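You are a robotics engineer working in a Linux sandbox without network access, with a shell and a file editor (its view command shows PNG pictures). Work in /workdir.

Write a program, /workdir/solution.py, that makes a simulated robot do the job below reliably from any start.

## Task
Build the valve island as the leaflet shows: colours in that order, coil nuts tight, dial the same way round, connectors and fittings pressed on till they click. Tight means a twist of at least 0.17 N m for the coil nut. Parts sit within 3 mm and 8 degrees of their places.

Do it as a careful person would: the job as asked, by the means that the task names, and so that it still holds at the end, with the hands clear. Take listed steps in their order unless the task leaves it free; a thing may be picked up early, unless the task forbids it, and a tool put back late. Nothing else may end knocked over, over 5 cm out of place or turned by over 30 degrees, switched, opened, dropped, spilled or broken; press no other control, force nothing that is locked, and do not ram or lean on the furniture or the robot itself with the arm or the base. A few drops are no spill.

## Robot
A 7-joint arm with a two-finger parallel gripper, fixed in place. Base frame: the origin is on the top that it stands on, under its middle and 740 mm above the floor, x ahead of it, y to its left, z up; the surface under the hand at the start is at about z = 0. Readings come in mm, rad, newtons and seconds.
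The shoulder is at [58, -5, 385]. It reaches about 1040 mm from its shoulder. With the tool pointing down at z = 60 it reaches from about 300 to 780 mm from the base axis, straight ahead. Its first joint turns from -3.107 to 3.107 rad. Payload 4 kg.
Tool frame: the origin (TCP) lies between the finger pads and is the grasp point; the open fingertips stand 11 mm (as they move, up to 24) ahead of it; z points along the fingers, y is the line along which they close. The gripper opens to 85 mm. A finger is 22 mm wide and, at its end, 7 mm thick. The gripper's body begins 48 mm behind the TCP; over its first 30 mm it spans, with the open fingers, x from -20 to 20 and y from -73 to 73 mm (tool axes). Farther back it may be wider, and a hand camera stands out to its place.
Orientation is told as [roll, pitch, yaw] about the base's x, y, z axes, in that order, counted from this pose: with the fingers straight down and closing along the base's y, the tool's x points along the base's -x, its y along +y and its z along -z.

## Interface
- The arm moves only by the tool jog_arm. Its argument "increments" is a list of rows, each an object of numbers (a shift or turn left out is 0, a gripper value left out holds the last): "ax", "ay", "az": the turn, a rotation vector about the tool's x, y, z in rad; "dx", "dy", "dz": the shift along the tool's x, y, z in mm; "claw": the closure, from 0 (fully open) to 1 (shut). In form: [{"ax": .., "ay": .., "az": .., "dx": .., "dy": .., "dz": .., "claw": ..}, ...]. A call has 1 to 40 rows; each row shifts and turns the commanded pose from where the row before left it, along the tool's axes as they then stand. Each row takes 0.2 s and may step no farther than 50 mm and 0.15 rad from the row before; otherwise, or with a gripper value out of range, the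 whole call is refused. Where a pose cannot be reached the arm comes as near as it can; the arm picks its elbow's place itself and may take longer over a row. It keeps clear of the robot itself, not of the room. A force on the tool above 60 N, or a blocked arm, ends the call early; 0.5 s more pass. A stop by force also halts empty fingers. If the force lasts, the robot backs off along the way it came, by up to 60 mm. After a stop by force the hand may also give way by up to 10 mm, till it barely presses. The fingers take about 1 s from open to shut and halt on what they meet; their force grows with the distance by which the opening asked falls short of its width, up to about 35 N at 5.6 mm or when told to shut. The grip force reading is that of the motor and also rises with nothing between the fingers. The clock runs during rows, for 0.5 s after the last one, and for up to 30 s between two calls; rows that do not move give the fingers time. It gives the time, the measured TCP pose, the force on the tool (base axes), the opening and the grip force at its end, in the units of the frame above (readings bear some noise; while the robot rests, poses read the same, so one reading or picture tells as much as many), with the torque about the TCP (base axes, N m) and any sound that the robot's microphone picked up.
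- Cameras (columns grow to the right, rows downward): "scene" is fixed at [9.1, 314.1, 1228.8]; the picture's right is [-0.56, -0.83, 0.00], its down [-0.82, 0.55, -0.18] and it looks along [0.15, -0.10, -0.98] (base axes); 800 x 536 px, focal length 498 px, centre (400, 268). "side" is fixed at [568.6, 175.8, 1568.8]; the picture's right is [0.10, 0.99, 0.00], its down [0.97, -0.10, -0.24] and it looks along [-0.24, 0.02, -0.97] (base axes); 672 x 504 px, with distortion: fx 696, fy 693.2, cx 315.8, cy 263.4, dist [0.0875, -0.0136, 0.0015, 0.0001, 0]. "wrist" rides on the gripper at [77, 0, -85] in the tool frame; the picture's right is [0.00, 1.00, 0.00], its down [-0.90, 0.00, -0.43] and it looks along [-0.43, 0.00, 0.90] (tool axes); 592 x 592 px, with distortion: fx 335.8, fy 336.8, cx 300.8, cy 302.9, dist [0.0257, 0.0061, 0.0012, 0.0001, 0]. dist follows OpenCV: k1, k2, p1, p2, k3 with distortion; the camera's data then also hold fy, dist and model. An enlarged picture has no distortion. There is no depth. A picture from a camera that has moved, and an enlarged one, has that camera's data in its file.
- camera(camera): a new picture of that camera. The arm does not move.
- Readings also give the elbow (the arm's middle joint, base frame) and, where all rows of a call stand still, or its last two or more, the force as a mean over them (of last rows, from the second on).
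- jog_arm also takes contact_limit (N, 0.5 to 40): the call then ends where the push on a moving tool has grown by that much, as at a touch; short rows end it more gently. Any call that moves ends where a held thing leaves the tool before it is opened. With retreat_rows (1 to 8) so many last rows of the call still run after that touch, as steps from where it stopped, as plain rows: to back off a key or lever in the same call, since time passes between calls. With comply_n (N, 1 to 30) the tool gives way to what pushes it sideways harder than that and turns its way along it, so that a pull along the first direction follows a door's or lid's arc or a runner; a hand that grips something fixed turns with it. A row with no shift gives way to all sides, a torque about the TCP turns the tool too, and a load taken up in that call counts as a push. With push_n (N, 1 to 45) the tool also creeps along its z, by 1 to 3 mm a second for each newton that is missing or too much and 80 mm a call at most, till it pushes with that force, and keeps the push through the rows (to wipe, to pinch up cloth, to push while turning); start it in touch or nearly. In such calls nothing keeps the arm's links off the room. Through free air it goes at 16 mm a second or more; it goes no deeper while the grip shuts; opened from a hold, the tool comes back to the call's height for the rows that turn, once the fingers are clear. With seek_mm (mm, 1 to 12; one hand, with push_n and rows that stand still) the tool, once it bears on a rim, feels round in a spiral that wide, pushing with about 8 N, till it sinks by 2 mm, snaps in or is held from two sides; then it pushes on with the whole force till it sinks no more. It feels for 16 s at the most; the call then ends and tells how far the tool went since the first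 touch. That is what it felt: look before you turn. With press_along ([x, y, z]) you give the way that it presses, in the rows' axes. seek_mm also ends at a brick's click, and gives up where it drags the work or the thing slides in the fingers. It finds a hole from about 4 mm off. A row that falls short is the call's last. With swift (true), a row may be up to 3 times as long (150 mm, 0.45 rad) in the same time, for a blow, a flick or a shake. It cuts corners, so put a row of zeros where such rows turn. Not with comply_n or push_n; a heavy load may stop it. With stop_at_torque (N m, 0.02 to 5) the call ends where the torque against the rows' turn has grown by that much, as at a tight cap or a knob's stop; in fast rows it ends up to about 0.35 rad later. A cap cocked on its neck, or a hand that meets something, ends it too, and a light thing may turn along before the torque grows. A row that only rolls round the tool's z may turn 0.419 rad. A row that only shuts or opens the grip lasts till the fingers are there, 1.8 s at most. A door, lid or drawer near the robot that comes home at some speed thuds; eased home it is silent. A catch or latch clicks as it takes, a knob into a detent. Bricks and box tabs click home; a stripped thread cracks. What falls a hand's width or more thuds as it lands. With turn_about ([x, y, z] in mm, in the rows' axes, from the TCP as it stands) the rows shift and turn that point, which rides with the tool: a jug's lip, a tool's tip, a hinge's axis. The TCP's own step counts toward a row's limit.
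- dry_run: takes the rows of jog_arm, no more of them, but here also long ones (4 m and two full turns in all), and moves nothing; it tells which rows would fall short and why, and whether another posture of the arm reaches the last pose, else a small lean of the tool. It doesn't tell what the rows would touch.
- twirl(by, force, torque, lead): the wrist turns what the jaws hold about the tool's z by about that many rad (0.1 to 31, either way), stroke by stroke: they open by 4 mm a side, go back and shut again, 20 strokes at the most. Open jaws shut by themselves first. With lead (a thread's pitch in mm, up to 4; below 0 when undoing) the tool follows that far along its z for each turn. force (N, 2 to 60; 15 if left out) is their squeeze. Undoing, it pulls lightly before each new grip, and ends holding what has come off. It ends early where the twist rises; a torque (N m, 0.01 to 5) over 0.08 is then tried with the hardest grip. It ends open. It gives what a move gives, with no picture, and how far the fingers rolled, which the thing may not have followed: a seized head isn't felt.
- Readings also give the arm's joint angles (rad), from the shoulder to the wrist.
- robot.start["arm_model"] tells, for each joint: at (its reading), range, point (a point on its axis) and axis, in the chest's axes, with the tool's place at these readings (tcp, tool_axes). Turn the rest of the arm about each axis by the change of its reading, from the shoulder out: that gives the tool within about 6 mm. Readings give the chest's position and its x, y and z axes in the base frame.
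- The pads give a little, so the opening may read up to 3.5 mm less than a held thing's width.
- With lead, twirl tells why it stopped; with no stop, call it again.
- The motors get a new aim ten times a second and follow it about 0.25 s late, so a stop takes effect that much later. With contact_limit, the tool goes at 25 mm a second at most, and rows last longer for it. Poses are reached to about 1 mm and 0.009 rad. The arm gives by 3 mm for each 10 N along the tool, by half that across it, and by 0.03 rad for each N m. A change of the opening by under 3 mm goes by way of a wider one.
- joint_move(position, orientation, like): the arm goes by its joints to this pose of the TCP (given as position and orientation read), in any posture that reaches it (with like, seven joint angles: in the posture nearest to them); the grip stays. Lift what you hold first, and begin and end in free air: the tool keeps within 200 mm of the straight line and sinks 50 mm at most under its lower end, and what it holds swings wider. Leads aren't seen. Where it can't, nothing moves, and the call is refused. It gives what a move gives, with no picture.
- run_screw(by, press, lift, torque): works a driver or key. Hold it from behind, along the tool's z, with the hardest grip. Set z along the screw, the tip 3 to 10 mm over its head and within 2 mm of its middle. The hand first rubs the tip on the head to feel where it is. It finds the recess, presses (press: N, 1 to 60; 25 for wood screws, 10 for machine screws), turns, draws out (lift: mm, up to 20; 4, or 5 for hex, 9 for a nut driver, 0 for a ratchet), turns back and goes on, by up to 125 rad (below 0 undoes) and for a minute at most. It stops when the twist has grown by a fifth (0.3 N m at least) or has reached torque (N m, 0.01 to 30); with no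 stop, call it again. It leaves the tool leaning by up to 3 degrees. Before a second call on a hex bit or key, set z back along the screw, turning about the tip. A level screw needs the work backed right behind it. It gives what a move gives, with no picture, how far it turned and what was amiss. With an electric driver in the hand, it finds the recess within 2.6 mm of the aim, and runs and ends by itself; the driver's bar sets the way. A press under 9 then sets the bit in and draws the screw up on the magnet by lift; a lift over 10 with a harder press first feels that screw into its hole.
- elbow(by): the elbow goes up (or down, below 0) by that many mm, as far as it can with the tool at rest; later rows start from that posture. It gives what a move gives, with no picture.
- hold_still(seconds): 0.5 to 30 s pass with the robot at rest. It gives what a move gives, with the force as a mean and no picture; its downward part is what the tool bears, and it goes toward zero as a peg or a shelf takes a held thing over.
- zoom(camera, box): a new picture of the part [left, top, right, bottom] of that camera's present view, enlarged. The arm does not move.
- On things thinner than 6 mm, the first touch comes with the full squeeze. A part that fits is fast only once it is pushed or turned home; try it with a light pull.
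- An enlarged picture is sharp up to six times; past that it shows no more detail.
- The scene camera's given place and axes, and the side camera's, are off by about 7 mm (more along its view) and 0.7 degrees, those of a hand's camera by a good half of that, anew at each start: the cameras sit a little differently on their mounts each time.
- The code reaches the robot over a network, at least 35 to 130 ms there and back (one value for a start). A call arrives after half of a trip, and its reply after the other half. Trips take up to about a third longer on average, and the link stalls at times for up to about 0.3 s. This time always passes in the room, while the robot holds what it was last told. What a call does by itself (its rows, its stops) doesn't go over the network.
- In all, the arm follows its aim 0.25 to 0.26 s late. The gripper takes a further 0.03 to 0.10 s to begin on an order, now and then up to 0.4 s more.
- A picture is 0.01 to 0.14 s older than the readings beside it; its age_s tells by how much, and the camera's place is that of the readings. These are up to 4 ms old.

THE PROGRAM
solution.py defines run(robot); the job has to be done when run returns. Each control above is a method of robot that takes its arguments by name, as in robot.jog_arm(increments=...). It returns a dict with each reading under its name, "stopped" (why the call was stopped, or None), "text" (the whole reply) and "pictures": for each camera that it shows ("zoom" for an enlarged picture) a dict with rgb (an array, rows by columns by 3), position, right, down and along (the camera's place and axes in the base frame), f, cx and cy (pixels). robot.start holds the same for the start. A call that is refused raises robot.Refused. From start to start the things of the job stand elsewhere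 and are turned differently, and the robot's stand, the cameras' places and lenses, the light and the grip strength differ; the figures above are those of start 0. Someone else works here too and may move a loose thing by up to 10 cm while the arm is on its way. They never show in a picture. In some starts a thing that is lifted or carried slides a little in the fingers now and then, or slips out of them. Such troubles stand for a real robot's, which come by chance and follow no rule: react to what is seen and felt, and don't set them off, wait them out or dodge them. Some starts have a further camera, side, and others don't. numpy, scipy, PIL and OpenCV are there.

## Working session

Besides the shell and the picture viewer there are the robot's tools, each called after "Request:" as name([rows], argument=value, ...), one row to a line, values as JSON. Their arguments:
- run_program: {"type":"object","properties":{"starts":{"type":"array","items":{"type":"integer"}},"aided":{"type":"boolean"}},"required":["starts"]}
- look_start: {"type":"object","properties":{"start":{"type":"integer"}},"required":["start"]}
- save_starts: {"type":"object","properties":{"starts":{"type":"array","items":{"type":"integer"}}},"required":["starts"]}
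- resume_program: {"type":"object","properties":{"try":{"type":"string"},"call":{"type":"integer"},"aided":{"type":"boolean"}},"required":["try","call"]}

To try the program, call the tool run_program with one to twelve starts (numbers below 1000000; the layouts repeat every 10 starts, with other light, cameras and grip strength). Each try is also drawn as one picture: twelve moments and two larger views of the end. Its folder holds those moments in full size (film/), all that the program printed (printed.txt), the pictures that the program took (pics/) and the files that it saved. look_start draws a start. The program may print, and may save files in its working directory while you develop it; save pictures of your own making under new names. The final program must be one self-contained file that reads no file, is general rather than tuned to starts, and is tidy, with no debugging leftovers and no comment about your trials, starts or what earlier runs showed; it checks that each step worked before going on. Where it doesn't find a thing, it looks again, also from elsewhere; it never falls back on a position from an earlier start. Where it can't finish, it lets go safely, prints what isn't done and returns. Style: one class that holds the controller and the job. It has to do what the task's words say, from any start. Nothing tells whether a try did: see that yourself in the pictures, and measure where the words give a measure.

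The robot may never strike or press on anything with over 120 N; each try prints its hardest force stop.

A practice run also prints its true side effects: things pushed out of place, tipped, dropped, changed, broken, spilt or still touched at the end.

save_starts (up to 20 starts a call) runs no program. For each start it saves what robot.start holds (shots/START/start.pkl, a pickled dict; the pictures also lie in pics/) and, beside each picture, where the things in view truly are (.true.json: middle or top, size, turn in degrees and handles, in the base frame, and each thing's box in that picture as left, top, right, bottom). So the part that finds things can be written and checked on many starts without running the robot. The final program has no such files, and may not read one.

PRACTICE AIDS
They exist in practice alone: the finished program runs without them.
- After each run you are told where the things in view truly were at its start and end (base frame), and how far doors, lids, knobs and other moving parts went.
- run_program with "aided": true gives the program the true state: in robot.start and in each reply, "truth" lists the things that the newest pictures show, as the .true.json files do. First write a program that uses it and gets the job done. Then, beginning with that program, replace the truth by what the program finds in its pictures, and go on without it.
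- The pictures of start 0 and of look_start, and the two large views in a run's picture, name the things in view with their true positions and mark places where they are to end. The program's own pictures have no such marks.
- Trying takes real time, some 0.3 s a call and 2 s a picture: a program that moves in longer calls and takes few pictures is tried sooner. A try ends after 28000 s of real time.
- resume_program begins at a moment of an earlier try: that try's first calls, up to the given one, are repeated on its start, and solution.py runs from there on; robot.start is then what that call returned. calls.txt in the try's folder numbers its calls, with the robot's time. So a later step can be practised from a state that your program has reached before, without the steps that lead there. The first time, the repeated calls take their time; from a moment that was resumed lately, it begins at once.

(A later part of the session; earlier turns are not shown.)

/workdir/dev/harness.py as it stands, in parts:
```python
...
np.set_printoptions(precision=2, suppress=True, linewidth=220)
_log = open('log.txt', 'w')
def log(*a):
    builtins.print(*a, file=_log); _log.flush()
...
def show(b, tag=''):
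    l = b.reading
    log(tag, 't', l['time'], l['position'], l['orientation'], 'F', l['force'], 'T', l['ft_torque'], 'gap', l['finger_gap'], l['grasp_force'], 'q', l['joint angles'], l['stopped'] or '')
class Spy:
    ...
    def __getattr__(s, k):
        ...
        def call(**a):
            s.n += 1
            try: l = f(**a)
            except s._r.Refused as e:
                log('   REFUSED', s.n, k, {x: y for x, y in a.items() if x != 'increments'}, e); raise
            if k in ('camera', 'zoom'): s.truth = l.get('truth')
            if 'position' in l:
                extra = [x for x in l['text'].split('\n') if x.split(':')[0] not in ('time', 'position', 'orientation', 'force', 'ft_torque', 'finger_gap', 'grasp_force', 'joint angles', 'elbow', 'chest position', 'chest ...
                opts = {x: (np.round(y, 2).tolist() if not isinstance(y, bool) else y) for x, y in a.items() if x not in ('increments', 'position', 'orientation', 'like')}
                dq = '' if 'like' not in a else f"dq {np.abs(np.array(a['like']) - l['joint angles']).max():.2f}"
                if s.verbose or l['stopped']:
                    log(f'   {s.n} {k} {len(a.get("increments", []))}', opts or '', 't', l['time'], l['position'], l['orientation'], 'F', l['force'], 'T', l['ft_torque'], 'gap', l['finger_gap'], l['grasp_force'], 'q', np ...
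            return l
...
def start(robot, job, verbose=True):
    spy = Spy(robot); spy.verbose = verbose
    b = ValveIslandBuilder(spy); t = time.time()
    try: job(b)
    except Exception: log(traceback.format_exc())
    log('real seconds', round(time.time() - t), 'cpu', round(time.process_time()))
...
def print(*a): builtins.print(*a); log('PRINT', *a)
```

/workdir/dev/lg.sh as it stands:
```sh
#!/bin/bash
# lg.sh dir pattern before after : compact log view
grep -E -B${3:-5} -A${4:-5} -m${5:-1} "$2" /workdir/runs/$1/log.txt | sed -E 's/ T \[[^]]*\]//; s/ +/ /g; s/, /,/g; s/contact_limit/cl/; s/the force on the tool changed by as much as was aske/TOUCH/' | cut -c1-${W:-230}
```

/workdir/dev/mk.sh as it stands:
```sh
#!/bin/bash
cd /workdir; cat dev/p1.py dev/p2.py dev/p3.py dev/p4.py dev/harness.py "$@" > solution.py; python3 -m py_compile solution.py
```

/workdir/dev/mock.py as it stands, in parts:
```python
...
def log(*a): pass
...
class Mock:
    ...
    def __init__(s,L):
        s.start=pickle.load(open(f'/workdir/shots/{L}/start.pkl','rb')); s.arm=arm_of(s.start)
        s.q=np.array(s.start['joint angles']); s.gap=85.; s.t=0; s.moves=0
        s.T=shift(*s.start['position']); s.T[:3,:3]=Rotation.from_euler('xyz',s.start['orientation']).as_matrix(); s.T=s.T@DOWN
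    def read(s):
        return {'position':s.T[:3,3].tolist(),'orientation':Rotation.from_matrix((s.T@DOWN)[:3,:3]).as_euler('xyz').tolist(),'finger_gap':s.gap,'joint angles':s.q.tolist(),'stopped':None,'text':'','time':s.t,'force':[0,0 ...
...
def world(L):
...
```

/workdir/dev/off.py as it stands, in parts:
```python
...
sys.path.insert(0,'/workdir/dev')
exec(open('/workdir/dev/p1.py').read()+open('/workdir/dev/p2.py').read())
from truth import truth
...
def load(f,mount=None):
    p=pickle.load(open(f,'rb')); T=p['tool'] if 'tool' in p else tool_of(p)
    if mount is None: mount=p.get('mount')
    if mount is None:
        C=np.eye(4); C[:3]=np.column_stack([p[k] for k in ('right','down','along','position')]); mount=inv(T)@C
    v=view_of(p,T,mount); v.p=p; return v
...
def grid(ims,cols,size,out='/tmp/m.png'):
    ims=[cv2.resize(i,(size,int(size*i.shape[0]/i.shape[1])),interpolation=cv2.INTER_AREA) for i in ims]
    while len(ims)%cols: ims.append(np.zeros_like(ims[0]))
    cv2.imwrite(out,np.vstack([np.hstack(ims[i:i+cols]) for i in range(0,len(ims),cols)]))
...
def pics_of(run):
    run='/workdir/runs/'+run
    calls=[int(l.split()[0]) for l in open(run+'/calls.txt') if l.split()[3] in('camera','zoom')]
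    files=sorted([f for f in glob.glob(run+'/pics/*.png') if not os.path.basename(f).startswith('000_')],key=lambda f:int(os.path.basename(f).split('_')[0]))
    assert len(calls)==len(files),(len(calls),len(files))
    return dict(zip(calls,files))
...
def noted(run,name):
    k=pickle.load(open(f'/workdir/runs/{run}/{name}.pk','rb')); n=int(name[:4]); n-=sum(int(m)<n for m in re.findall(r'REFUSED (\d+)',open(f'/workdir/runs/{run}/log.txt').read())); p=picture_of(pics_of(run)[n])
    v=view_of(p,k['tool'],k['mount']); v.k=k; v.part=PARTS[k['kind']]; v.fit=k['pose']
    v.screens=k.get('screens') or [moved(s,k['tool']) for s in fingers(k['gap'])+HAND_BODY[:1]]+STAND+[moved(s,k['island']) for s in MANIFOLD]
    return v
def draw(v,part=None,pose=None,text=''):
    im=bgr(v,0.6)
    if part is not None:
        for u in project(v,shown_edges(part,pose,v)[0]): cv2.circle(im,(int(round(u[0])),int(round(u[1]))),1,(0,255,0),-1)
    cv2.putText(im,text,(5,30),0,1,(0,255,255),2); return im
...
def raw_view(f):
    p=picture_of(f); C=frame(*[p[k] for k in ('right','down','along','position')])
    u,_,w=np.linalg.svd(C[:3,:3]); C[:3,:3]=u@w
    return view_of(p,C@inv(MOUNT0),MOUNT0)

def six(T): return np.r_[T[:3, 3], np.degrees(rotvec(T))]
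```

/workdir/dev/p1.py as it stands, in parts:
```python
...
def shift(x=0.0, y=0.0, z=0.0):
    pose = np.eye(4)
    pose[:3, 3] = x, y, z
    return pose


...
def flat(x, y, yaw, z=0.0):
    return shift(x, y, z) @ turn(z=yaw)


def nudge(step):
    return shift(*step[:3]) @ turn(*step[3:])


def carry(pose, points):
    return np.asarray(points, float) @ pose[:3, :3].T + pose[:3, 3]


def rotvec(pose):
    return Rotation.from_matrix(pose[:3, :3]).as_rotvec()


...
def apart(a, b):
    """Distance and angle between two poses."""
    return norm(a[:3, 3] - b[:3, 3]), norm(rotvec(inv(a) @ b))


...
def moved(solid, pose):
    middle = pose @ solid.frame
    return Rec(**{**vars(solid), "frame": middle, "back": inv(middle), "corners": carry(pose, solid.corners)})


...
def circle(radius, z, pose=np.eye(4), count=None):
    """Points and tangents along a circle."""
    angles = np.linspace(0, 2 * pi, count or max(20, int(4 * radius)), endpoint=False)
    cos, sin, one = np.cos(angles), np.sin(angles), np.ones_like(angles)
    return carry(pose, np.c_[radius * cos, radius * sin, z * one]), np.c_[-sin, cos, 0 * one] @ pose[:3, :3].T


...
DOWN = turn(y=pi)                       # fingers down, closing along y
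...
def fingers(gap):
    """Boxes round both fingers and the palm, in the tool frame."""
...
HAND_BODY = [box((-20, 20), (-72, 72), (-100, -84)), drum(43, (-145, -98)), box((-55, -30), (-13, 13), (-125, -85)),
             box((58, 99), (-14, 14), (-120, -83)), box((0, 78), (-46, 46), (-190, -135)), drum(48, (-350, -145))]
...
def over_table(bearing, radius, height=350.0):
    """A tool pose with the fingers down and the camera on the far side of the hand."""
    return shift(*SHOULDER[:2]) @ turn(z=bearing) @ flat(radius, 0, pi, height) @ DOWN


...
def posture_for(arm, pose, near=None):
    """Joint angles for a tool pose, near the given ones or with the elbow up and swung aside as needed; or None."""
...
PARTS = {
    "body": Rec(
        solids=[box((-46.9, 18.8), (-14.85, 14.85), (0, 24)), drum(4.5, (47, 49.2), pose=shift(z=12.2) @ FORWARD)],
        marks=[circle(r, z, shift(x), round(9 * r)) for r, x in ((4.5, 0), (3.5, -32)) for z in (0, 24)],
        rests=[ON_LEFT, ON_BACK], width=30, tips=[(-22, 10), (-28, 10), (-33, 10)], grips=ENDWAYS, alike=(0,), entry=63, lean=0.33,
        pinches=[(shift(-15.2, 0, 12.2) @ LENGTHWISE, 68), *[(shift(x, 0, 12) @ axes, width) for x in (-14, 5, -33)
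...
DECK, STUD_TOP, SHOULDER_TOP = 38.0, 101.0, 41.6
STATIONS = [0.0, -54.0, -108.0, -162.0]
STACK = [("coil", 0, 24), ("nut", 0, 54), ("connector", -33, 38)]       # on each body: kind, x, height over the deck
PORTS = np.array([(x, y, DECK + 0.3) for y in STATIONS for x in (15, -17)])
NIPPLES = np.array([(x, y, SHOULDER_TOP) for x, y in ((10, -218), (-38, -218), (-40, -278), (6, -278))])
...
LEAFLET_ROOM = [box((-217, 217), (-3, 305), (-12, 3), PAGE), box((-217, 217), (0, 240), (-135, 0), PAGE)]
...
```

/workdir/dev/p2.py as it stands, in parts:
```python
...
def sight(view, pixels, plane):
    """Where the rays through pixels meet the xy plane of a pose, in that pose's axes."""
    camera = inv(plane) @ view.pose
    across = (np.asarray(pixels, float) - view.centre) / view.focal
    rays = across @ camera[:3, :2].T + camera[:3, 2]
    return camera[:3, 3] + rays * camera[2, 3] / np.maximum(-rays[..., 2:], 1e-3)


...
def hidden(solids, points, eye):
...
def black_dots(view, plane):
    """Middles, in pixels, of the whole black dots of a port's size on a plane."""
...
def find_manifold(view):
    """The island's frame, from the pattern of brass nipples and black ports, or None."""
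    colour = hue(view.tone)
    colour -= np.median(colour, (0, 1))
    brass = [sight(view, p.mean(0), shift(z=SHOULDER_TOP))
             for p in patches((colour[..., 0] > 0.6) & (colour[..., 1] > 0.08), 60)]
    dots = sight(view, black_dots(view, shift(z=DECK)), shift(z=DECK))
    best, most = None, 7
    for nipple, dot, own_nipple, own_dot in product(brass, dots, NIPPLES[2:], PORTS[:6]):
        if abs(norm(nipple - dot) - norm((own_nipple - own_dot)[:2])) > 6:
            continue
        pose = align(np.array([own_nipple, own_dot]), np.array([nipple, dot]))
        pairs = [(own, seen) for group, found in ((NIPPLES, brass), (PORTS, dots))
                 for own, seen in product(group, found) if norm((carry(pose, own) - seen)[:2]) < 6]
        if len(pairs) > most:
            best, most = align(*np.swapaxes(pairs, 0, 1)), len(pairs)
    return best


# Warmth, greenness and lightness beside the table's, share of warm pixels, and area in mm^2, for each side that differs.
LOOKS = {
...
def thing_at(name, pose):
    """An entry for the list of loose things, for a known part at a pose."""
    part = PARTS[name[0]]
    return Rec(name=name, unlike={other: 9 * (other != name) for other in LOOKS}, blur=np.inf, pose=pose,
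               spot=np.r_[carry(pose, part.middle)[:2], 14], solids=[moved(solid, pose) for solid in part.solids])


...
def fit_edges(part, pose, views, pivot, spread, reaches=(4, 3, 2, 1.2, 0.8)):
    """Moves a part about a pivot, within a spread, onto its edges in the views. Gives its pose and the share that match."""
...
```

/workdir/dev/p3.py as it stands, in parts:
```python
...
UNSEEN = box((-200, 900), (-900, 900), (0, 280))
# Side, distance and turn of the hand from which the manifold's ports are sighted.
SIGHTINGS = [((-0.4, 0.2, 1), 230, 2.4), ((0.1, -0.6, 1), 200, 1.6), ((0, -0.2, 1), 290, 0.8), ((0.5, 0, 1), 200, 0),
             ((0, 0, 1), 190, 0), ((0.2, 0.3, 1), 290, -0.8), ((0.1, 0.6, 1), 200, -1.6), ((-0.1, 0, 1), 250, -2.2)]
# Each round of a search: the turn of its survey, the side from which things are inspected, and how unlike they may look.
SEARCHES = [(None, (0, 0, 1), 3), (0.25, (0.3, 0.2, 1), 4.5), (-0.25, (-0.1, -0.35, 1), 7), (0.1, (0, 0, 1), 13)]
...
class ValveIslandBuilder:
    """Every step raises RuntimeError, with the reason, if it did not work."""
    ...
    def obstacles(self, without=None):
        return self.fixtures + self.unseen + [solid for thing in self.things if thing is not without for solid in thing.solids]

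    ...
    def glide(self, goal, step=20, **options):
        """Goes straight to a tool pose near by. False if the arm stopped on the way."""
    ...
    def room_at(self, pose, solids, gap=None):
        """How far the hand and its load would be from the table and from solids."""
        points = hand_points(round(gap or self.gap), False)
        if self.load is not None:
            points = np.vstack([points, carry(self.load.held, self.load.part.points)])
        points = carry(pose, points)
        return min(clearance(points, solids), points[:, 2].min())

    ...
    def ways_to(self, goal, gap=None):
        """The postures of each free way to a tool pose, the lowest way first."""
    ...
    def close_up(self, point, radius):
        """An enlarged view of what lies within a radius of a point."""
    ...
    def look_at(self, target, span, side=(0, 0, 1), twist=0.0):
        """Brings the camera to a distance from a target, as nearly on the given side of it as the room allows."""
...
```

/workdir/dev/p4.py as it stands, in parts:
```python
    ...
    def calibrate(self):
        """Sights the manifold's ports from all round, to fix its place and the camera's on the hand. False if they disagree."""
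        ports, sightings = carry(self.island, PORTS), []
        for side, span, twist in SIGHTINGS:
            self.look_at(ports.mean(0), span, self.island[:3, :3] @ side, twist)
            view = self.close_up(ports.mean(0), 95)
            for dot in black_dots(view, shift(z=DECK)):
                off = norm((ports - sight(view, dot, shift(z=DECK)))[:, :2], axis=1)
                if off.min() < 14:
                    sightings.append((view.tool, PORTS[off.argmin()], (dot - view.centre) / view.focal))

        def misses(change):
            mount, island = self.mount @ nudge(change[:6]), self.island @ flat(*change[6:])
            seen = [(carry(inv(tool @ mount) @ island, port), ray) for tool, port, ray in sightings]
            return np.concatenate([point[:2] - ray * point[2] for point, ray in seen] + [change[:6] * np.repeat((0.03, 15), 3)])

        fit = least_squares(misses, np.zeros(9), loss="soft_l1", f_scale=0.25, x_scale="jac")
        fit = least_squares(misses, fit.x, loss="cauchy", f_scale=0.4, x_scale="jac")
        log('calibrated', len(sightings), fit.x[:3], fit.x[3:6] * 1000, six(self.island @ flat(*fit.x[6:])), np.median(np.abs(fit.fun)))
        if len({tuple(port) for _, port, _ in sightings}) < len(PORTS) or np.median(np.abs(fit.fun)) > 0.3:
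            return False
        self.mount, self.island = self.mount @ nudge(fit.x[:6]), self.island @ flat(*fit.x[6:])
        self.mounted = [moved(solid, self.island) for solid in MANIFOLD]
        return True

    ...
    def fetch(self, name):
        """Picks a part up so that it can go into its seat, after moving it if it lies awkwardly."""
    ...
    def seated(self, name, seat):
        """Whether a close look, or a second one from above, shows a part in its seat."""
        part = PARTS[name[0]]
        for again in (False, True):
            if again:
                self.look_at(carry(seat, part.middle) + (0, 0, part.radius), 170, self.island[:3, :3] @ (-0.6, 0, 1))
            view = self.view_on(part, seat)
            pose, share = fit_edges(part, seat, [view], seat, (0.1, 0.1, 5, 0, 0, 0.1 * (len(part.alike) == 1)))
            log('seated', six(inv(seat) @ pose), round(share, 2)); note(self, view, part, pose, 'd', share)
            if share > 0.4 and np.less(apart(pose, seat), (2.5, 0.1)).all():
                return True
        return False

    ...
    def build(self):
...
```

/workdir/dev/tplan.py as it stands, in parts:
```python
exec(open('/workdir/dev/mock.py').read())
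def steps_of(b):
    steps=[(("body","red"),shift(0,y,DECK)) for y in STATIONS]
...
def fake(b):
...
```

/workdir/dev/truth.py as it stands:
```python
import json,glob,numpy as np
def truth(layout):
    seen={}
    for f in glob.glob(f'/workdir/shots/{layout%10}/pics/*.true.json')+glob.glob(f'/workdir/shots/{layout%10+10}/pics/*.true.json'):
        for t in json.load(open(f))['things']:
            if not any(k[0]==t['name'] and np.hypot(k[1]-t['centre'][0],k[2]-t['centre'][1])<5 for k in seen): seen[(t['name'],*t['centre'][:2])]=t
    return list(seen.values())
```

View /tmp/m.png

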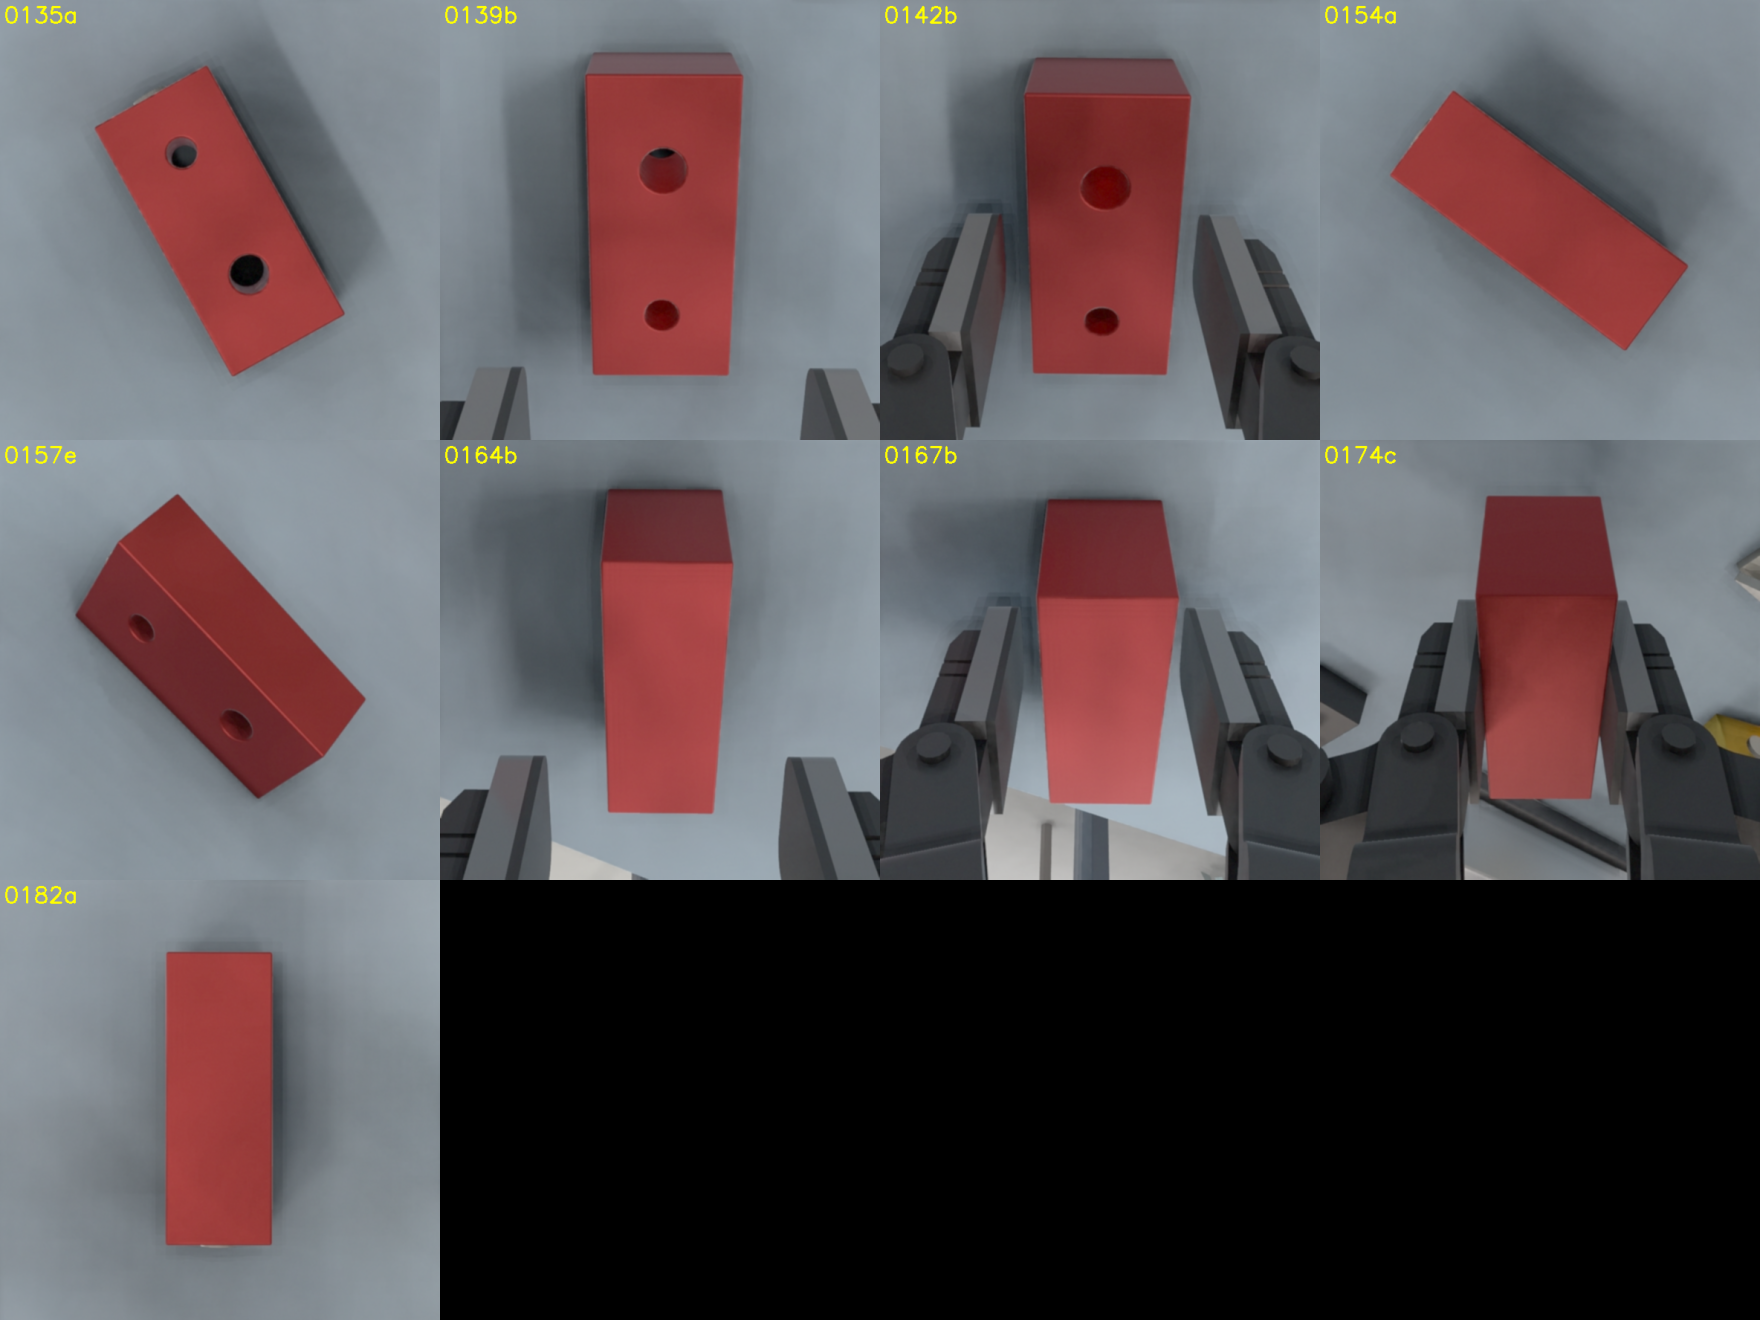

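```bash
cd /workdir && cat dev/tplan.py | head -40; cat > dev/tcal.py <<'E'
import sys
exec(open('/workdir/dev/mock.py').read())
def poses(L,design):
    b=world(L); b.glide(shift(z=50)@b.aim); out=[]
    b.things=[]
    for side,span,twist,along in design:
        b.look_at(carry(b.island,PORTS.mean(0)+(0,along,0)),span,side,twist); out.append(b.pose)
    return b,out
def trial(b,tools,rng):
    S=[]
    for T in tools:
        Tn=T@nudge(np.r_[rng.normal(0,0.1,3),rng.normal(0,0.0004,3)])
        for p in PORTS:
            q=carry(inv(T@b.mount)@b.island,p); r=q[:2]/q[2]
            scr=[moved(s,T) for s in fingers(85)+HAND_BODY[:1]]
            if np.abs(r).max()<0.82 and not hidden(scr,carry(b.island,p)[None],(T@b.mount)[:3,3])[0] and rng.random()<0.85: S.append((Tn,p,r+rng.normal(0,0.05,2)/q[2]))
    def m(c):
        mount,isl=b.mount@nudge(c[:6]),b.island@flat(*c[6:])
        seen=[(carry(inv(t@mount)@isl,p),r) for t,p,r in S]
        return np.concatenate([p[:2]-r*p[2] for p,r in seen]+[c[:6]*np.repeat((0.03,15),3)])
    return least_squares(m,np.zeros(9),x_scale='jac').x,len(S)
old=[(*s,0) for s in SIGHTINGS[:8] if len(s)==3] or [(*s[:3],0) for s in SIGHTINGS]
D={'old':old,
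 'along60':[(*s[:3],a) for s,a in zip(old,(60,-60,100,-60,60,-100,60,-60))],
 'b':[(*s[:3],a) for s,a in zip(old,(-70,-50,-130,60,-50,130,50,90))],
 'c':[((-0.4,0.2,1),230,2.4,70),((0.1,-0.6,1),200,1.6,0),((0,0,1),290,0.8,-140),((0.5,0,1),200,0,-50),((0,0,1),190,0,50),((0,0,1),290,-0.8,140),((0.1,0.6,1),200,-1.6,0),((-0.1,0,1),250,-2.2,-90)]}
for L in (0,3):
  for k,d in D.items():
    b,t=poses(L,d); rng=np.random.default_rng(0); R=[trial(b,t,rng) for _ in range(12)]; X=np.array([r[0] for r in R])
    print(L,k,'n',np.mean([r[1] for r in R]).round(),'mount',np.sqrt((X[:,:3]**2).mean(0)),np.sqrt((X[:,3:6]**2).mean(0))*1000,'island',np.sqrt((X[:,6:8]**2).mean(0)),'yaw deg',np.degrees(np.sqrt((X[:,8]**2).mean())).round(3),flush=True)
E
python3 dev/tcal.py
```

```text
exec(open('/workdir/dev/mock.py').read())
def steps_of(b):
    steps=[(("body","red"),shift(0,y,DECK)) for y in STATIONS]
    steps+=[((kind,None),shift(x,y,DECK+z)) for kind,x,z in STACK for y in STATIONS]
    steps+=[((k,None),shift(*n)) for k,n in zip(('silencer','silencer','cap','gauge'),NIPPLES)]
    return [(n,b.island@s) for n,s in steps]
def fake(b):
    r=b.robot
    b.scan=lambda v:None; b.find_walls=lambda v:None; b.picture=lambda:None; b.check_hold=lambda:True
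    b.confirm=lambda part,pose,within,t:pose
    def inspect(name,spot,side=(0,0,1),d=6):
        b.look_at(spot,230); t=min(b.things,key=lambda t:norm(t.spot-spot))
        part=PARTS[name[0]]
        rest=min(part.rests,key=lambda rest:norm(rest[2,:3]-t.pose[2,:3]))
        if len(part.alike)>1 or name[0]=='gauge':
            rest=min(part.rests,key=lambda rest:abs(rest[2,2]-t.pose[2,2])); p=t.pose
            if abs(rest[2,2])<0.99: yaw=np.arctan2(p[1,2],p[0,2])-np.arctan2(rest[1,2],rest[0,2])
            else: yaw=yaw_of(p@inv(rest))
        else: yaw=yaw_of(t.pose@inv(rest))
        b.forget(t); b.things.append(thing_at(name,flat(*t.spot[:2],yaw)@rest)); return b.things[-1]
    b.inspect=inspect
    pick=b.pick
    def picked(thing,take,width,rest):
        r.width=width; b.msg+=f' [{tilt_of(thing.pose):.2f}>{tilt_of(rest):.2f} lean {tilt_of(take@DOWN):.2f} w{width:.0f} at {thing.spot[:2].round()}]'; pick(thing,take,width,rest)
    b.pick=picked; b.msg=''
def main(L):
    b=world(L); b.things=[t for t in b.things if t.spot[0]>-50]; r=b.robot; fake(b)
    b.glide(shift(z=50)@b.aim); t0=time.process_time()
    b.survey(); print(L,'survey moves',r.moves,'t',round(r.t),'cpu',round(time.process_time()-t0,1))
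    t0=time.process_time(); b.steps=steps_of(b); b.make_room(); print(L,'made room',r.moves,round(time.process_time()-t0),b.msg)
    for name,seat in steps_of(b):
        part=PARTS[name[0]]; c=[t for t in b.things if t.name==name]
        if not c: print(L,name,'none'); b.steps.pop(0); continue
        t0=time.process_time(); m0=r.moves; s0=r.t; b.msg=''
        try:
            b.fetch(name)
            goal=b.line_up(seat); b.glide(goal); q=r.q.copy()
            b.let_go(part.width)
            b.mounted+=[moved(s,seat) for s in part.solids]
            if abs(q[6])>2.6 or q[3]>2.515: b.msg+=f' q {q.round(2)}'
0 old n 55.0 mount [0.24 0.24 0.07] [1.03 1.07 3.52] island [0.29 0.04] yaw deg 0.2
0 along60 n 52.0 mount [0.16 0.25 0.09] [1.09 0.61 0.74] island [0.06 0.04] yaw deg 0.042
0 b n 51.0 mount [0.2  0.18 0.12] [0.68 0.8  0.47] island [0.06 0.05] yaw deg 0.026
0 c n 51.0 mount [0.15 0.2  0.08] [0.84 0.66 0.55] island [0.08 0.05] yaw deg 0.03
3 old n 55.0 mount [0.23 0.25 0.06] [1.07 1.05 2.98] island [0.24 0.05] yaw deg 0.167
3 along60 n 50.0 mount [0.18 0.21 0.08] [0.8  0.68 0.7 ] island [0.06 0.05] yaw deg 0.033
3 b n 52.0 mount [0.11 0.27 0.11] [1.04 0.46 0.69] island [0.08 0.06] yaw deg 0.033
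3 c n 51.0 mount [0.16 0.23 0.1 ] [0.94 0.68 0.51] island [0.08 0.05] yaw deg 0.031
```

```bash
cd /workdir && python3 - <<'E'
exec(open('/workdir/dev/off.py').read())
P=pics_of('024_start59'); ks=sorted(P); ims=[]
for k in ks[2:10]:
    v=raw_view(P[k]); d=black_dots(v,shift(z=DECK)); im=draw(v,text=f'{k} {len(d)}')
    for u in d: cv2.circle(im,(int(u[0]),int(u[1])),14,(0,255,0),1)
    ims.append(im)
grid(ims,4,400)
E
```

```text
(no output)
```

View /tmp/m.png

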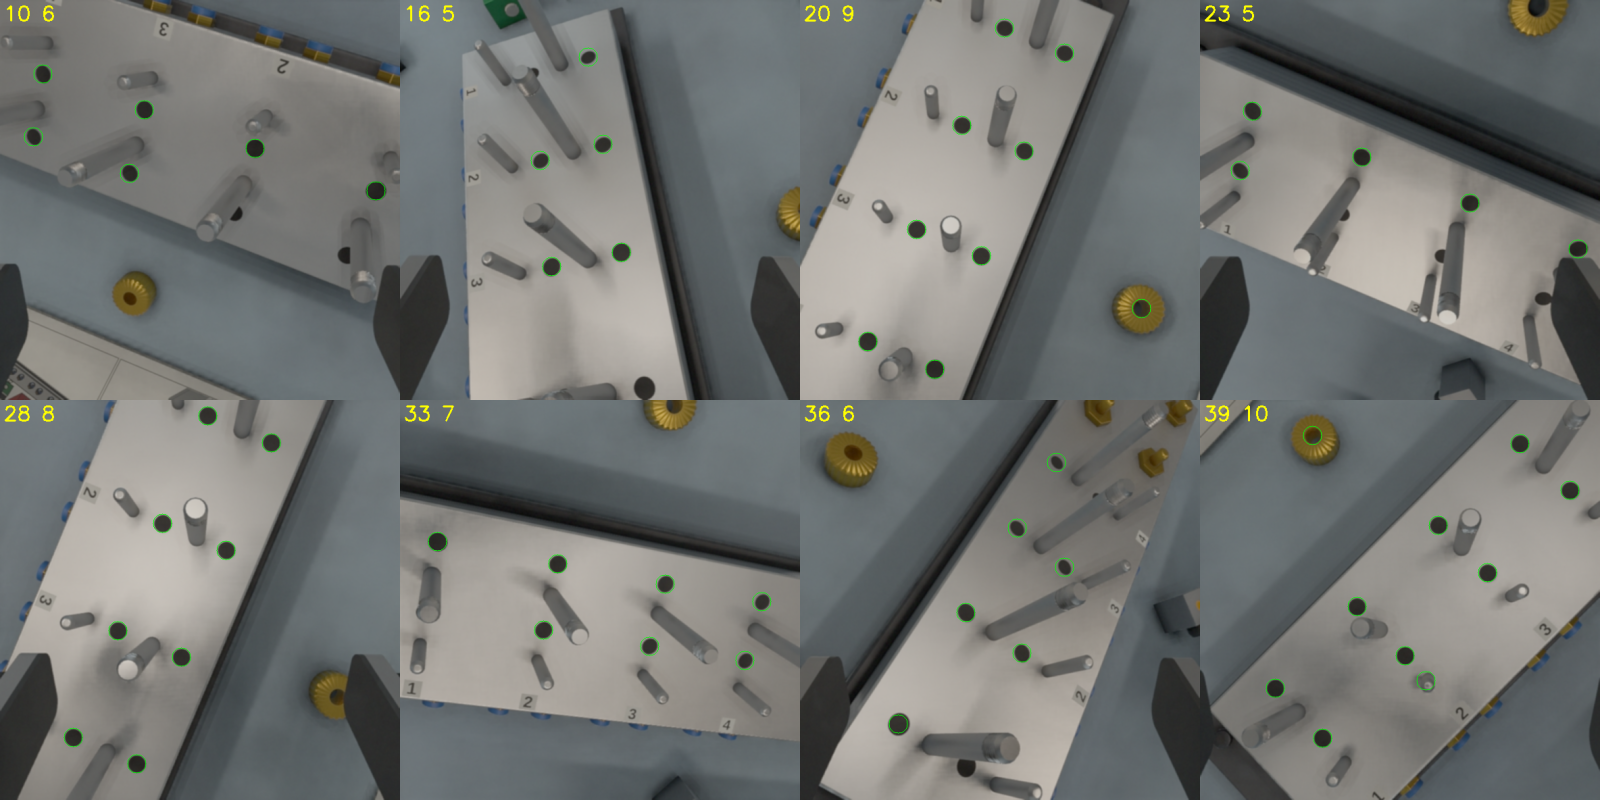

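```bash
cd /workdir && nproc && free -g | head -2 && python3 - <<'E'
import re
p=open('dev/p3.py').read()
old=p[p.index('# Side, distance and turn of the hand'):p.index('# Each round of a search')]
new='''# Side, distance and turn of the hand from which the manifold's ports are sighted, and how far along their row it aims.
SIGHTINGS = [((-0.4, 0.2, 1), 230, 2.4, -70), ((0.1, -0.6, 1), 200, 1.6, -50), ((0, -0.2, 1), 290, 0.8, -130),
             ((0.5, 0, 1), 200, 0, 60), ((0, 0, 1), 190, 0, -50), ((0.2, 0.3, 1), 290, -0.8, 130),
             ((0.1, 0.6, 1), 200, -1.6, 50), ((-0.1, 0, 1), 250, -2.2, 90)]
'''
open('dev/p3.py','w').write(p.replace(old,new))
p=open('dev/p4.py').read()
old=p[p.index('        for side, span, twist in SIGHTINGS:'):p.index('        def misses(change):')]
new='''        for side, span, twist, along in SIGHTINGS:
            self.look_at(carry(self.island, PORTS.mean(0) + (0, along, 0)), span, self.island[:3, :3] @ side, twist)
            view = self.close_up(ports.mean(0), 95)
            sightings += [(view.tool, port, (dot - view.centre) / view.focal) for port, dot in ports_in(view, self.island)]

'''
p=p.replace(old,new)
p=p.replace('''pose, share = fit_edges(part, seat, [view], seat, (0.1, 0.1, 5, 0, 0, 0.1 * (len(part.alike) == 1)))''','''pose, share = fit_edges(part, seat, [view], seat, (2, 2, 3, 0, 0, 0.1 * (len(part.alike) == 1)))''')
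open('dev/p4.py','w').write(p)
p=open('dev/p2.py').read()
new='''def ports_in(view, island):
    """Each port that a view shows, with its dot; the island's frame may be off by less than half their spacing."""
    dots = black_dots(view, shift(z=DECK))
    pairs = [(port, dot, offset) for dot in dots for port in PORTS
             if norm(offset := (sight(view, dot, island @ shift(z=DECK)) - port)[:2]) < 26]
    groups = [[(port, dot) for port, dot, offset in pairs if norm(offset - common) < 5] for _, _, common in pairs]
    return max((group for group in groups if len(group) > 2), key=len, default=[])


# Warmth, greenness and lightness beside'''
p=p.replace('# Warmth, greenness and lightness beside',new,1)
open('dev/p2.py','w').write(p)
E
cat > /tmp/seat.py <<'E'
exec(open('/workdir/dev/off.py').read())
import collections
R=collections.defaultdict(list)
for s in range(50,60):
    run=f'024_start{s}'
    for f in sorted(glob.glob(f'/workdir/runs/{run}/*d.pk')):
        n=os.path.basename(f)[:-3]; v=noted(run,n); k=v.k; isl=k['island']; kind=k['kind']
        loc=carry(inv(isl),v.fit[:3,3])
        S=NIPPLES if kind in ('silencer','cap','gauge') else np.array([(x,y,DECK+z) for kk,x,z in STACK+[('body',0,0)] if kk==kind for y in STATIONS])
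        seat=isl@shift(*S[np.argmin(norm(S-loc,axis=1))])
        for up in (0,5):
            st=seat@shift(z=-up)
            p,sh=fit_edges(v.part,st,[v],st,(2,2,3,0,0,0.1*(len(v.part.alike)==1)))
            R[kind,up].append([*six(inv(st)@p)[[0,1,2,5]],sh,apart(p,st)[0]])
for k,r in R.items():
    r=np.array(r); print(k,len(r),'min',r.min(0).round(1),'max',r.max(0).round(1),'accepted',np.mean((r[:,4]>0.4)&(r[:,5]<3)).round(2))
for s in range(50,60):
    P=pics_of(f'024_start{s}'); ks=sorted(P)
    v=raw_view(P[ks[0]]); isl=find_manifold(v)
    if isl is not None: print(s,six(isl)[[0,1,5]],[len(ports_in(raw_view(P[k]),isl)) for k in ks[2:10]])
E
python3 /tmp/seat.py
```

```text
2
               total        used        free      shared  buff/cache   available
Mem:               3           0           3           0           0           3
('body', 0) 40 min [-0.8 -0.7 -0.7 -0.4  0.8  0.2] max [1.5 0.5 0.3 0.2 1.  1.5] accepted 1.0
('body', 5) 40 min [-1.  -0.7  4.1 -0.4  0.8  4.1] max [1.6 0.5 5.  0.2 1.  5. ] accepted 0.0
('coil', 0) 40 min [-0.7 -0.7 -0.6 -0.6  0.8  0.2] max [1.  0.4 0.7 0.4 0.9 1. ] accepted 1.0
('coil', 5) 40 min [-0.9 -0.7  4.2 -0.6  0.8  4.2] max [0.9 0.4 5.3 0.4 0.9 5.4] accepted 0.0
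('nut', 0) 40 min [-0.8 -0.5 -1.5 -0.   0.7  0.2] max [1.2 0.4 1.4 0.  0.8 1.8] accepted 1.0
('nut', 5) 40 min [-2.  -1.7  0.7 -0.   0.6  1.6] max [-0.4  0.5  4.   0.   0.9  4. ] accepted 0.7
('connector', 0) 38 min [-0.8 -0.7 -0.6 -1.3  0.9  0.1] max [0.9 0.6 1.3 1.3 0.9 1.5] accepted 1.0
('connector', 5) 38 min [-1.7 -0.6  2.8 -1.2  0.8  2.8] max [0.3 0.5 5.4 1.9 0.9 5.4] accepted 0.03
('silencer', 0) 18 min [-1.8 -0.7 -0.4 -0.   0.8  0.5] max [0.8 0.9 0.7 0.  0.9 1.8] accepted 1.0
('silencer', 5) 18 min [-1.5 -2.2 -2.4 -0.   0.7  2.5] max [0.8 2.4 4.2 0.  0.9 4.3] accepted 0.06
('cap', 0) 10 min [-2.1 -0.6 -0.6 -0.   0.8  0.2] max [0.7 0.6 1.  0.  0.9 2.2] accepted 1.0
('cap', 5) 10 min [-1.8 -0.8  1.2 -0.   0.5  2. ] max [0.1 0.8 4.8 0.  0.8 4.8] accepted 0.4
('gauge', 0) 9 min [-1.1 -0.3 -0.4  0.   0.9  0.2] max [1.8 0.2 0.2 0.3 0.9 1.9] accepted 1.0
('gauge', 5) 9 min [-1.2 -0.4  4.2 -0.   0.9  4.3] max [2.1 0.3 4.8 0.4 0.9 5. ] accepted 0.0
50 [302.62 317.31  -0.4 ] [6, 5, 7, 4, 7, 7, 6, 7]
52 [302.45 306.78  -0.08] [6, 6, 8, 6, 8, 7, 6, 8]
53 [304.23   6.9    0.24] [6, 6, 8, 5, 8, 7, 5, 7]
54 [301.16 210.74   0.19] [5, 6, 8, 6, 8, 7, 6, 8]
55 [299.05 160.14  -0.69] [6, 6, 8, 5, 8, 7, 6, 8]
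56 [308.6  105.03   0.39] [5, 6, 8, 6, 6, 7, 5, 8]
57 [305.23 310.11  -0.28] [6, 6, 8, 4, 8, 7, 6, 8]
59 [310.15 312.4    0.03] [6, 5, 8, 5, 8, 7, 6, 8]
```

```bash
cd /workdir && python3 - <<'E'
exec(open('/workdir/dev/off.py').read())
ims=[]
for s in (51,58):
    P=pics_of(f'024_start{s}'); ks=sorted(P)
    for k in ks[:2]:
        v=raw_view(P[k]); d=black_dots(v,shift(z=DECK)); isl=find_manifold(v); im=draw(v,text=f'{s} {k} {len(d)} {isl is not None}')
        for u in d: cv2.circle(im,(int(u[0]),int(u[1])),9,(0,255,0),1)
        ims.append(im)
grid(ims,4,450)
E
W=200 dev/lg.sh 024_start57 "no free way" 0 28 1 | grep -v "hold_still" | cut -c1-190
```

```text
PRINT coil: there is no free way for the arm
 274 joint_move 0 t 503.7 [316.7,461.2,75.2] [0.0,0.002,-0.53] F [0.6,-0.7,-1.0] gap 28.3 33.7 q [1.05,0.93,-0.01,1.56,0.01,0.65,1.54] dq 0.02 
in hand [-0.09 -0.77 0.08 0.01 -0.32 -0.44] 0.89 wide [-0.32 -0.78 -0.22 0.01 -0.3 -0.44] 0.89 gap 28.3
 277 jog_arm 23 {'cl': 3} t 511.1 [317.2,461.2,35.1] [0.0,0.0,-0.53] F [0.0,-0.5,-0.2] gap 28.3 33.6 q [1.06,1.01,0.0,1.56,-0.0,0.58,1.55] stopped in row 23: the force on the tool changed by
 278 jog_arm 1 t 512.1 [317.1,461.3,35.0] [0.0,-0.001,-0.525] F [-0.1,0.2,-0.6] gap 36.5 0.1 q [1.06,1.01,0.0,1.56,0.0,0.58,1.56] 
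 279 jog_arm 4 t 513.5 [316.3,459.8,82.7] [0.002,-0.001,-0.525] F [0.5,-0.8,0.3] gap 36.5 0.1 q [1.06,0.92,-0.01,1.57,0.01,0.66,1.55] 
 280 joint_move 0 t 518.4 [311.2,427.3,127.1] [0.0,0.447,-1.965] F [-0.1,0.1,0.4] gap 36.5 0.2 q [0.89,0.71,-0.13,2.14,0.01,-0.14,0.2] dq 0.04 
 281 jog_arm 1 t 519.8 [311.1,427.7,127.1] [0.0,0.447,-1.965] F [-0.3,-0.6,0.7] gap 85.2 0.2 q [0.89,0.71,-0.13,2.14,0.01,-0.14,0.2] 
located ('coil',None) [312.22 464.04 0. 0. 0. 149.18] 0.71 0.1
 285 joint_move 0 t 529.3 [339.3,472.9,81.7] [-0.047,0.08,-2.042] F [0.2,0.3,-0.6] gap 85.2 0.1 q [0.96,0.92,-0.08,1.57,0.02,0.58,0.09] dq 0.01 
 286 joint_move 0 t 532.2 [339.5,485.1,97.5] [0.002,-0.29,-2.114] F [-0.1,0.1,0.0] gap 85.2 0.0 q [1.04,1.14,-0.02,0.99,0.01,1.3,-0.02] dq 0.01 
lying [312.34 464.07 0. 0. 0. 149.06] 0.0 0.8
alone (('coil',None),np.float64(0.4))
take [316.63 461.5 33.69 -0. -0. -30.94] hold [ -5. -0. 33.69 0. -0. 180. ]
 289 jog_arm 1 t 540.5 [339.6,485.0,97.4] [0.002,-0.289,-2.116] F [0.0,0.1,-0.6] gap 41.0 0.2 q [1.04,1.14,-0.02,0.99,0.01,1.3,-0.02] 
 290 joint_move 0 t 545.7 [316.5,460.9,93.6] [0.0,0.002,-0.541] F [-0.4,-0.4,-0.3] gap 41.0 0.2 q [1.03,0.9,-0.05,1.56,0.06,0.68,1.49] dq 0.06 
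confirm [0.23 0.21 0. 0. 0. 0.07] 0.87
 293 jog_arm 13 {'cl': 5} t 550.1 [317.1,462.5,33.9] [0.0,0.0,-0.541] F [-0.4,-0.1,-0.7] gap 41.0 0.1 q [1.04,1.02,-0.03,1.55,0.05,0.58,1.5] 
confirm [-0.44 -0.23 0. 0. 0. 0.03] 0.89
 296 jog_arm 1 t 552.4 [317.0,462.4,34.1] [0.0,0.0,-0.541] F [0.7,0.0,0.3] gap 28.0 34.0 q [1.04,1.02,-0.03,1.55,0.05,0.58,1.5] 
 297 jog_arm 6 t 554.1 [316.1,462.5,94.6] [0.002,0.002,-0.541] F [0.2,-0.6,-0.6] gap 28.0 33.8 q [1.03,0.9,-0.05,1.56,0.06,0.69,1.49] 
 298 joint_move 0 t 555.5 [316.3,462.6,170.2] [0.0,0.002,-0.541] F [0.1,0.0,-0.4] gap 28.0 34.2 q [1.02,0.77,-0.07,1.52,0.06,0.85,1.49] dq 0.02 
 299 joint_move 0 t 563.2 [297.2,309.2,170.2] [-0.002,-0.002,3.14] F [0.0,0.2,-0.9] gap 28.0 34.1 q [0.92,0.55,0.01,2.02,-0.01,0.57,-0.9] dq 0.02 
 300 joint_move 0 t 564.1 [297.1,309.0,152.9] [0.0,-0.002,3.14] F [-0.2,0.3,-0.5] gap 28.0 33.8 q [0.92,0.59,0.01,2.03,-0.02,0.52,-0.9] dq 0.02 
```

View /tmp/m.png

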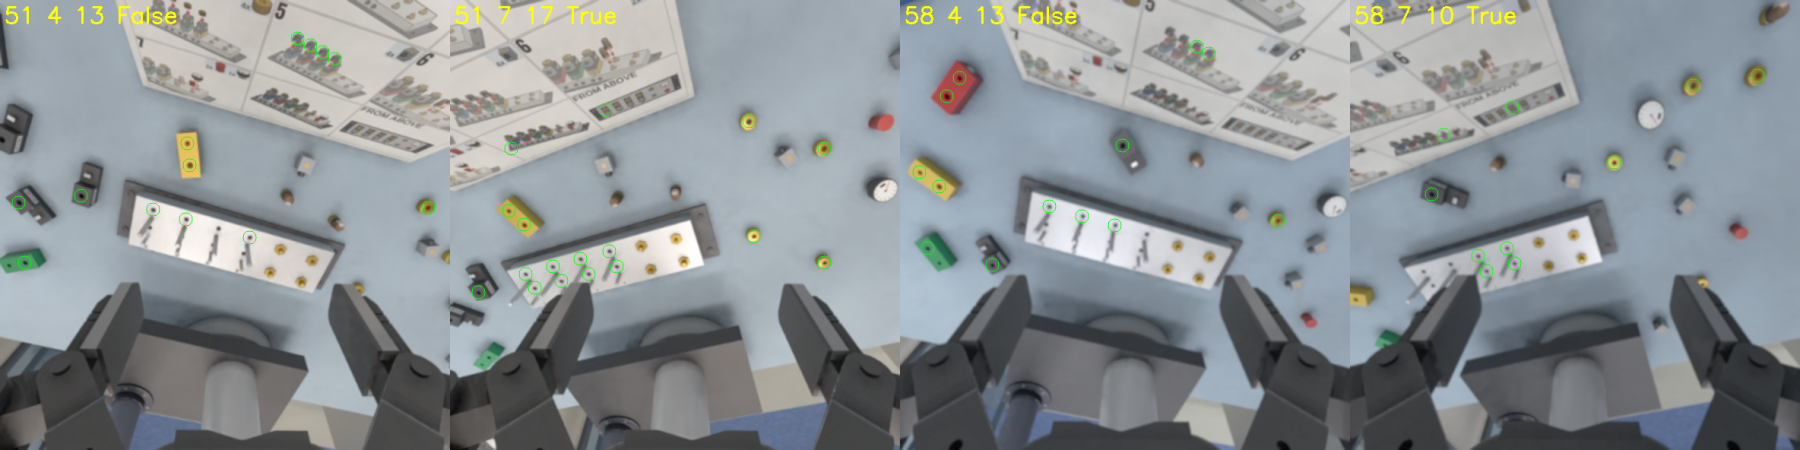

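```bash
cd /workdir && sed -i 's/best, most = None, 7$/best, most = None, 6/' dev/p2.py && grep -E "^leaflet" runs/024_start57/log.txt | cut -c1-70; W=200 dev/lg.sh 024_start57 "slipped" 14 0 1 | grep -E "=====|take|located"; cat > /tmp/r57.py <<'E'
__name__='x'
exec(open('/workdir/dev/tplan.py').read())
b=world(7); fake(b); steps=steps_of(b)
import re
m=re.search(r'leaflet \[(.*?)\]',open('/workdir/runs/024_start57/log.txt').read()); v=np.array(m[1].split(),float)
b.leaflet=[moved(s,flat(v[0],v[1],np.radians(v[5]))) for s in LEAFLET_ROOM]
for nm,s in steps[:4]: b.mounted+=[moved(x,s) for x in PARTS[nm[0]].solids]
b.things=[t for t in b.things if t.name[0]!='body' and norm(t.spot[:2]-(428,345))>10]
b.steps=steps[4:]; name=('coil',None); part=PARTS['coil']
pose=flat(388.9,337.8,np.radians(-75.9))
b.robot.T=over_table(0.5,400); b.robot.q=posture_for(b.arm,b.robot.T); b.reading=b.robot.read(); b.aim=b.pose
b.things.append(thing_at(name,pose)); b.fetch(name); print(b.msg,b.robot.q,six(b.pose@DOWN))
goal=shift(z=57)@b.load.put; print('goal',six(goal@DOWN),posture_for(b.arm,goal), b.room_at(b.pose,b.obstacles()), b.room_at(goal,b.obstacles()))
print(len(list(b.ways_to(goal))))
E
python3 /tmp/r57.py
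```

```text
leaflet [493.81 160.62   0.     0.     0.    -0.52] ('blue', 'red', 'g
take [427.19 334.86 33.69 0. -0. 84.2 ] hold [ -5. -0. 33.69 0. -0. 180. ]
 [0.00>0.00 lean 0.00 w28 at [385. 352.]] [ 0.8   0.82  0.    1.76  0.    0.55 -2.13] [387.68 342.65  93.69   0.    -0.   104.1 ]
goal [297.   310.   152.69   0.    -0.   180.  ] [ 0.91  0.59  0.    2.03  0.    0.52 -0.91] 30 18.0
21
```

```bash
cd /workdir && python3 - <<'E'
p=open('dev/harness.py').read()
p=p.replace("            if k in ('camera', 'zoom'): s.truth = l.get('truth')\n","            if k in ('camera', 'zoom'): s.truth = l.get('truth')\n            pickle.dump((s.n, k, {x: y for x, y in l.items() if x != 'pictures'}), _replies); _replies.flush()\n")
p=p.replace("_log = open('log.txt', 'w')\n","_log = open('log.txt', 'w'); _replies = open('replies.pk', 'wb')\n")
p=p.replace("    spy = Spy(robot); spy.verbose = verbose\n","    spy = Spy(robot); spy.verbose = verbose\n    pickle.dump(dict(robot.start, pictures={'wrist': robot.start['pictures']['wrist']}), open('start.pk', 'wb'))\n")
open('dev/harness.py','w').write(p)
E
cat > dev/replay.py <<'E'
"""exec this, then b = replay(run, upto, version): runs the program on the recorded replies till call `upto`."""
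import sys,pickle,glob,time,re,json,os,ast
sys.path.insert(0,'/workdir/dev')
VER=os.environ.get('VER','')
exec(''.join(open(f'/workdir/dev/p{i}{VER}.py').read() for i in (1,2,3,4)))
np.set_printoptions(precision=2, suppress=True, linewidth=220)
def six(T): return np.r_[T[:3, 3], np.degrees(rotvec(T))]
def log(*a):
    if os.environ.get('LOG'): print(*a)
def note(*a): pass
T0=0
class Halt(BaseException): pass
class Replay:
    class Refused(Exception): pass
    def __init__(s,run,upto):
        s.dir=d='/workdir/runs/'+run; s.n=0; s.upto=upto; L=open(d+'/log.txt').read()
        s.refused={int(m) for m in re.findall(r'REFUSED (\d+)',L)}
        s.files=iter(sorted([f for f in glob.glob(d+'/pics/*.png') if not os.path.basename(f).startswith('000_')],key=lambda f:int(os.path.basename(f).split('_')[0])))
        s.replies={}
        if os.path.exists(d+'/replies.pk'):
            s.start=pickle.load(open(d+'/start.pk','rb')); f=open(d+'/replies.pk','rb')
            while f.peek(1): n,k,l=pickle.load(f); s.replies[n]=(k,l)
        else:
            s.start=pickle.load(open(f'/workdir/shots/{run.split("start")[1]}/start.pkl','rb'))
            for m in re.finditer(r'^   (\d+) (\w+) \d+ .*? t (\S+) (\[.*?\]) (\[.*?\]) F (\[.*?\]) T \[.*?\] gap (\S+) \S+ q (\[.*?\]) (?:dq \S+)? (.*)$',L,re.M):
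                e=ast.literal_eval; t=m[9].strip()
                s.replies[int(m[1])]=(m[2],{'time':float(m[3]),'position':e(m[4]),'orientation':e(m[5]),'force':e(m[6]),'finger_gap':float(m[7]),'joint angles':e(m[8]),'text':t,'stopped':t if re.match('stopped|the ',t) else None})
    def __getattr__(s,k):
        def call(**a):
            s.n+=1
            if s.n>s.upto: raise Halt
            if s.n in s.refused: raise s.Refused()
            if k in('camera','zoom'):
                f=next(s.files); p=json.load(open(f[:-4]+'.json')); p['rgb']=cv2.imread(f)[...,::-1]
                return {'pictures':{'wrist':p,'zoom':p}}
            kk,l=s.replies.get(s.n,(None,None))
            if kk!=k: print('DIVERGED at',s.n,k,kk); raise Halt
            return l
        return call
def replay(run,upto,patch=None):
    b=ValveIslandBuilder(Replay(run,upto))
    if patch: patch(b)
    try: b.build()
    except Halt: pass
    return b
def save(b,f): 
    r=b.robot; b.robot=None; pickle.dump(vars(b),open(f,'wb')); b.robot=r
E
```

```text
(no output)
```

Request:
save_starts(starts=[51,57])

```text
shots/51: start.pkl, pics/000_scene.true.json, pics/000_wrist.true.json, pics/000_side.true.json
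shots/57: start.pkl, pics/000_scene.true.json, pics/000_wrist.true.json, pics/000_side.true.json
```

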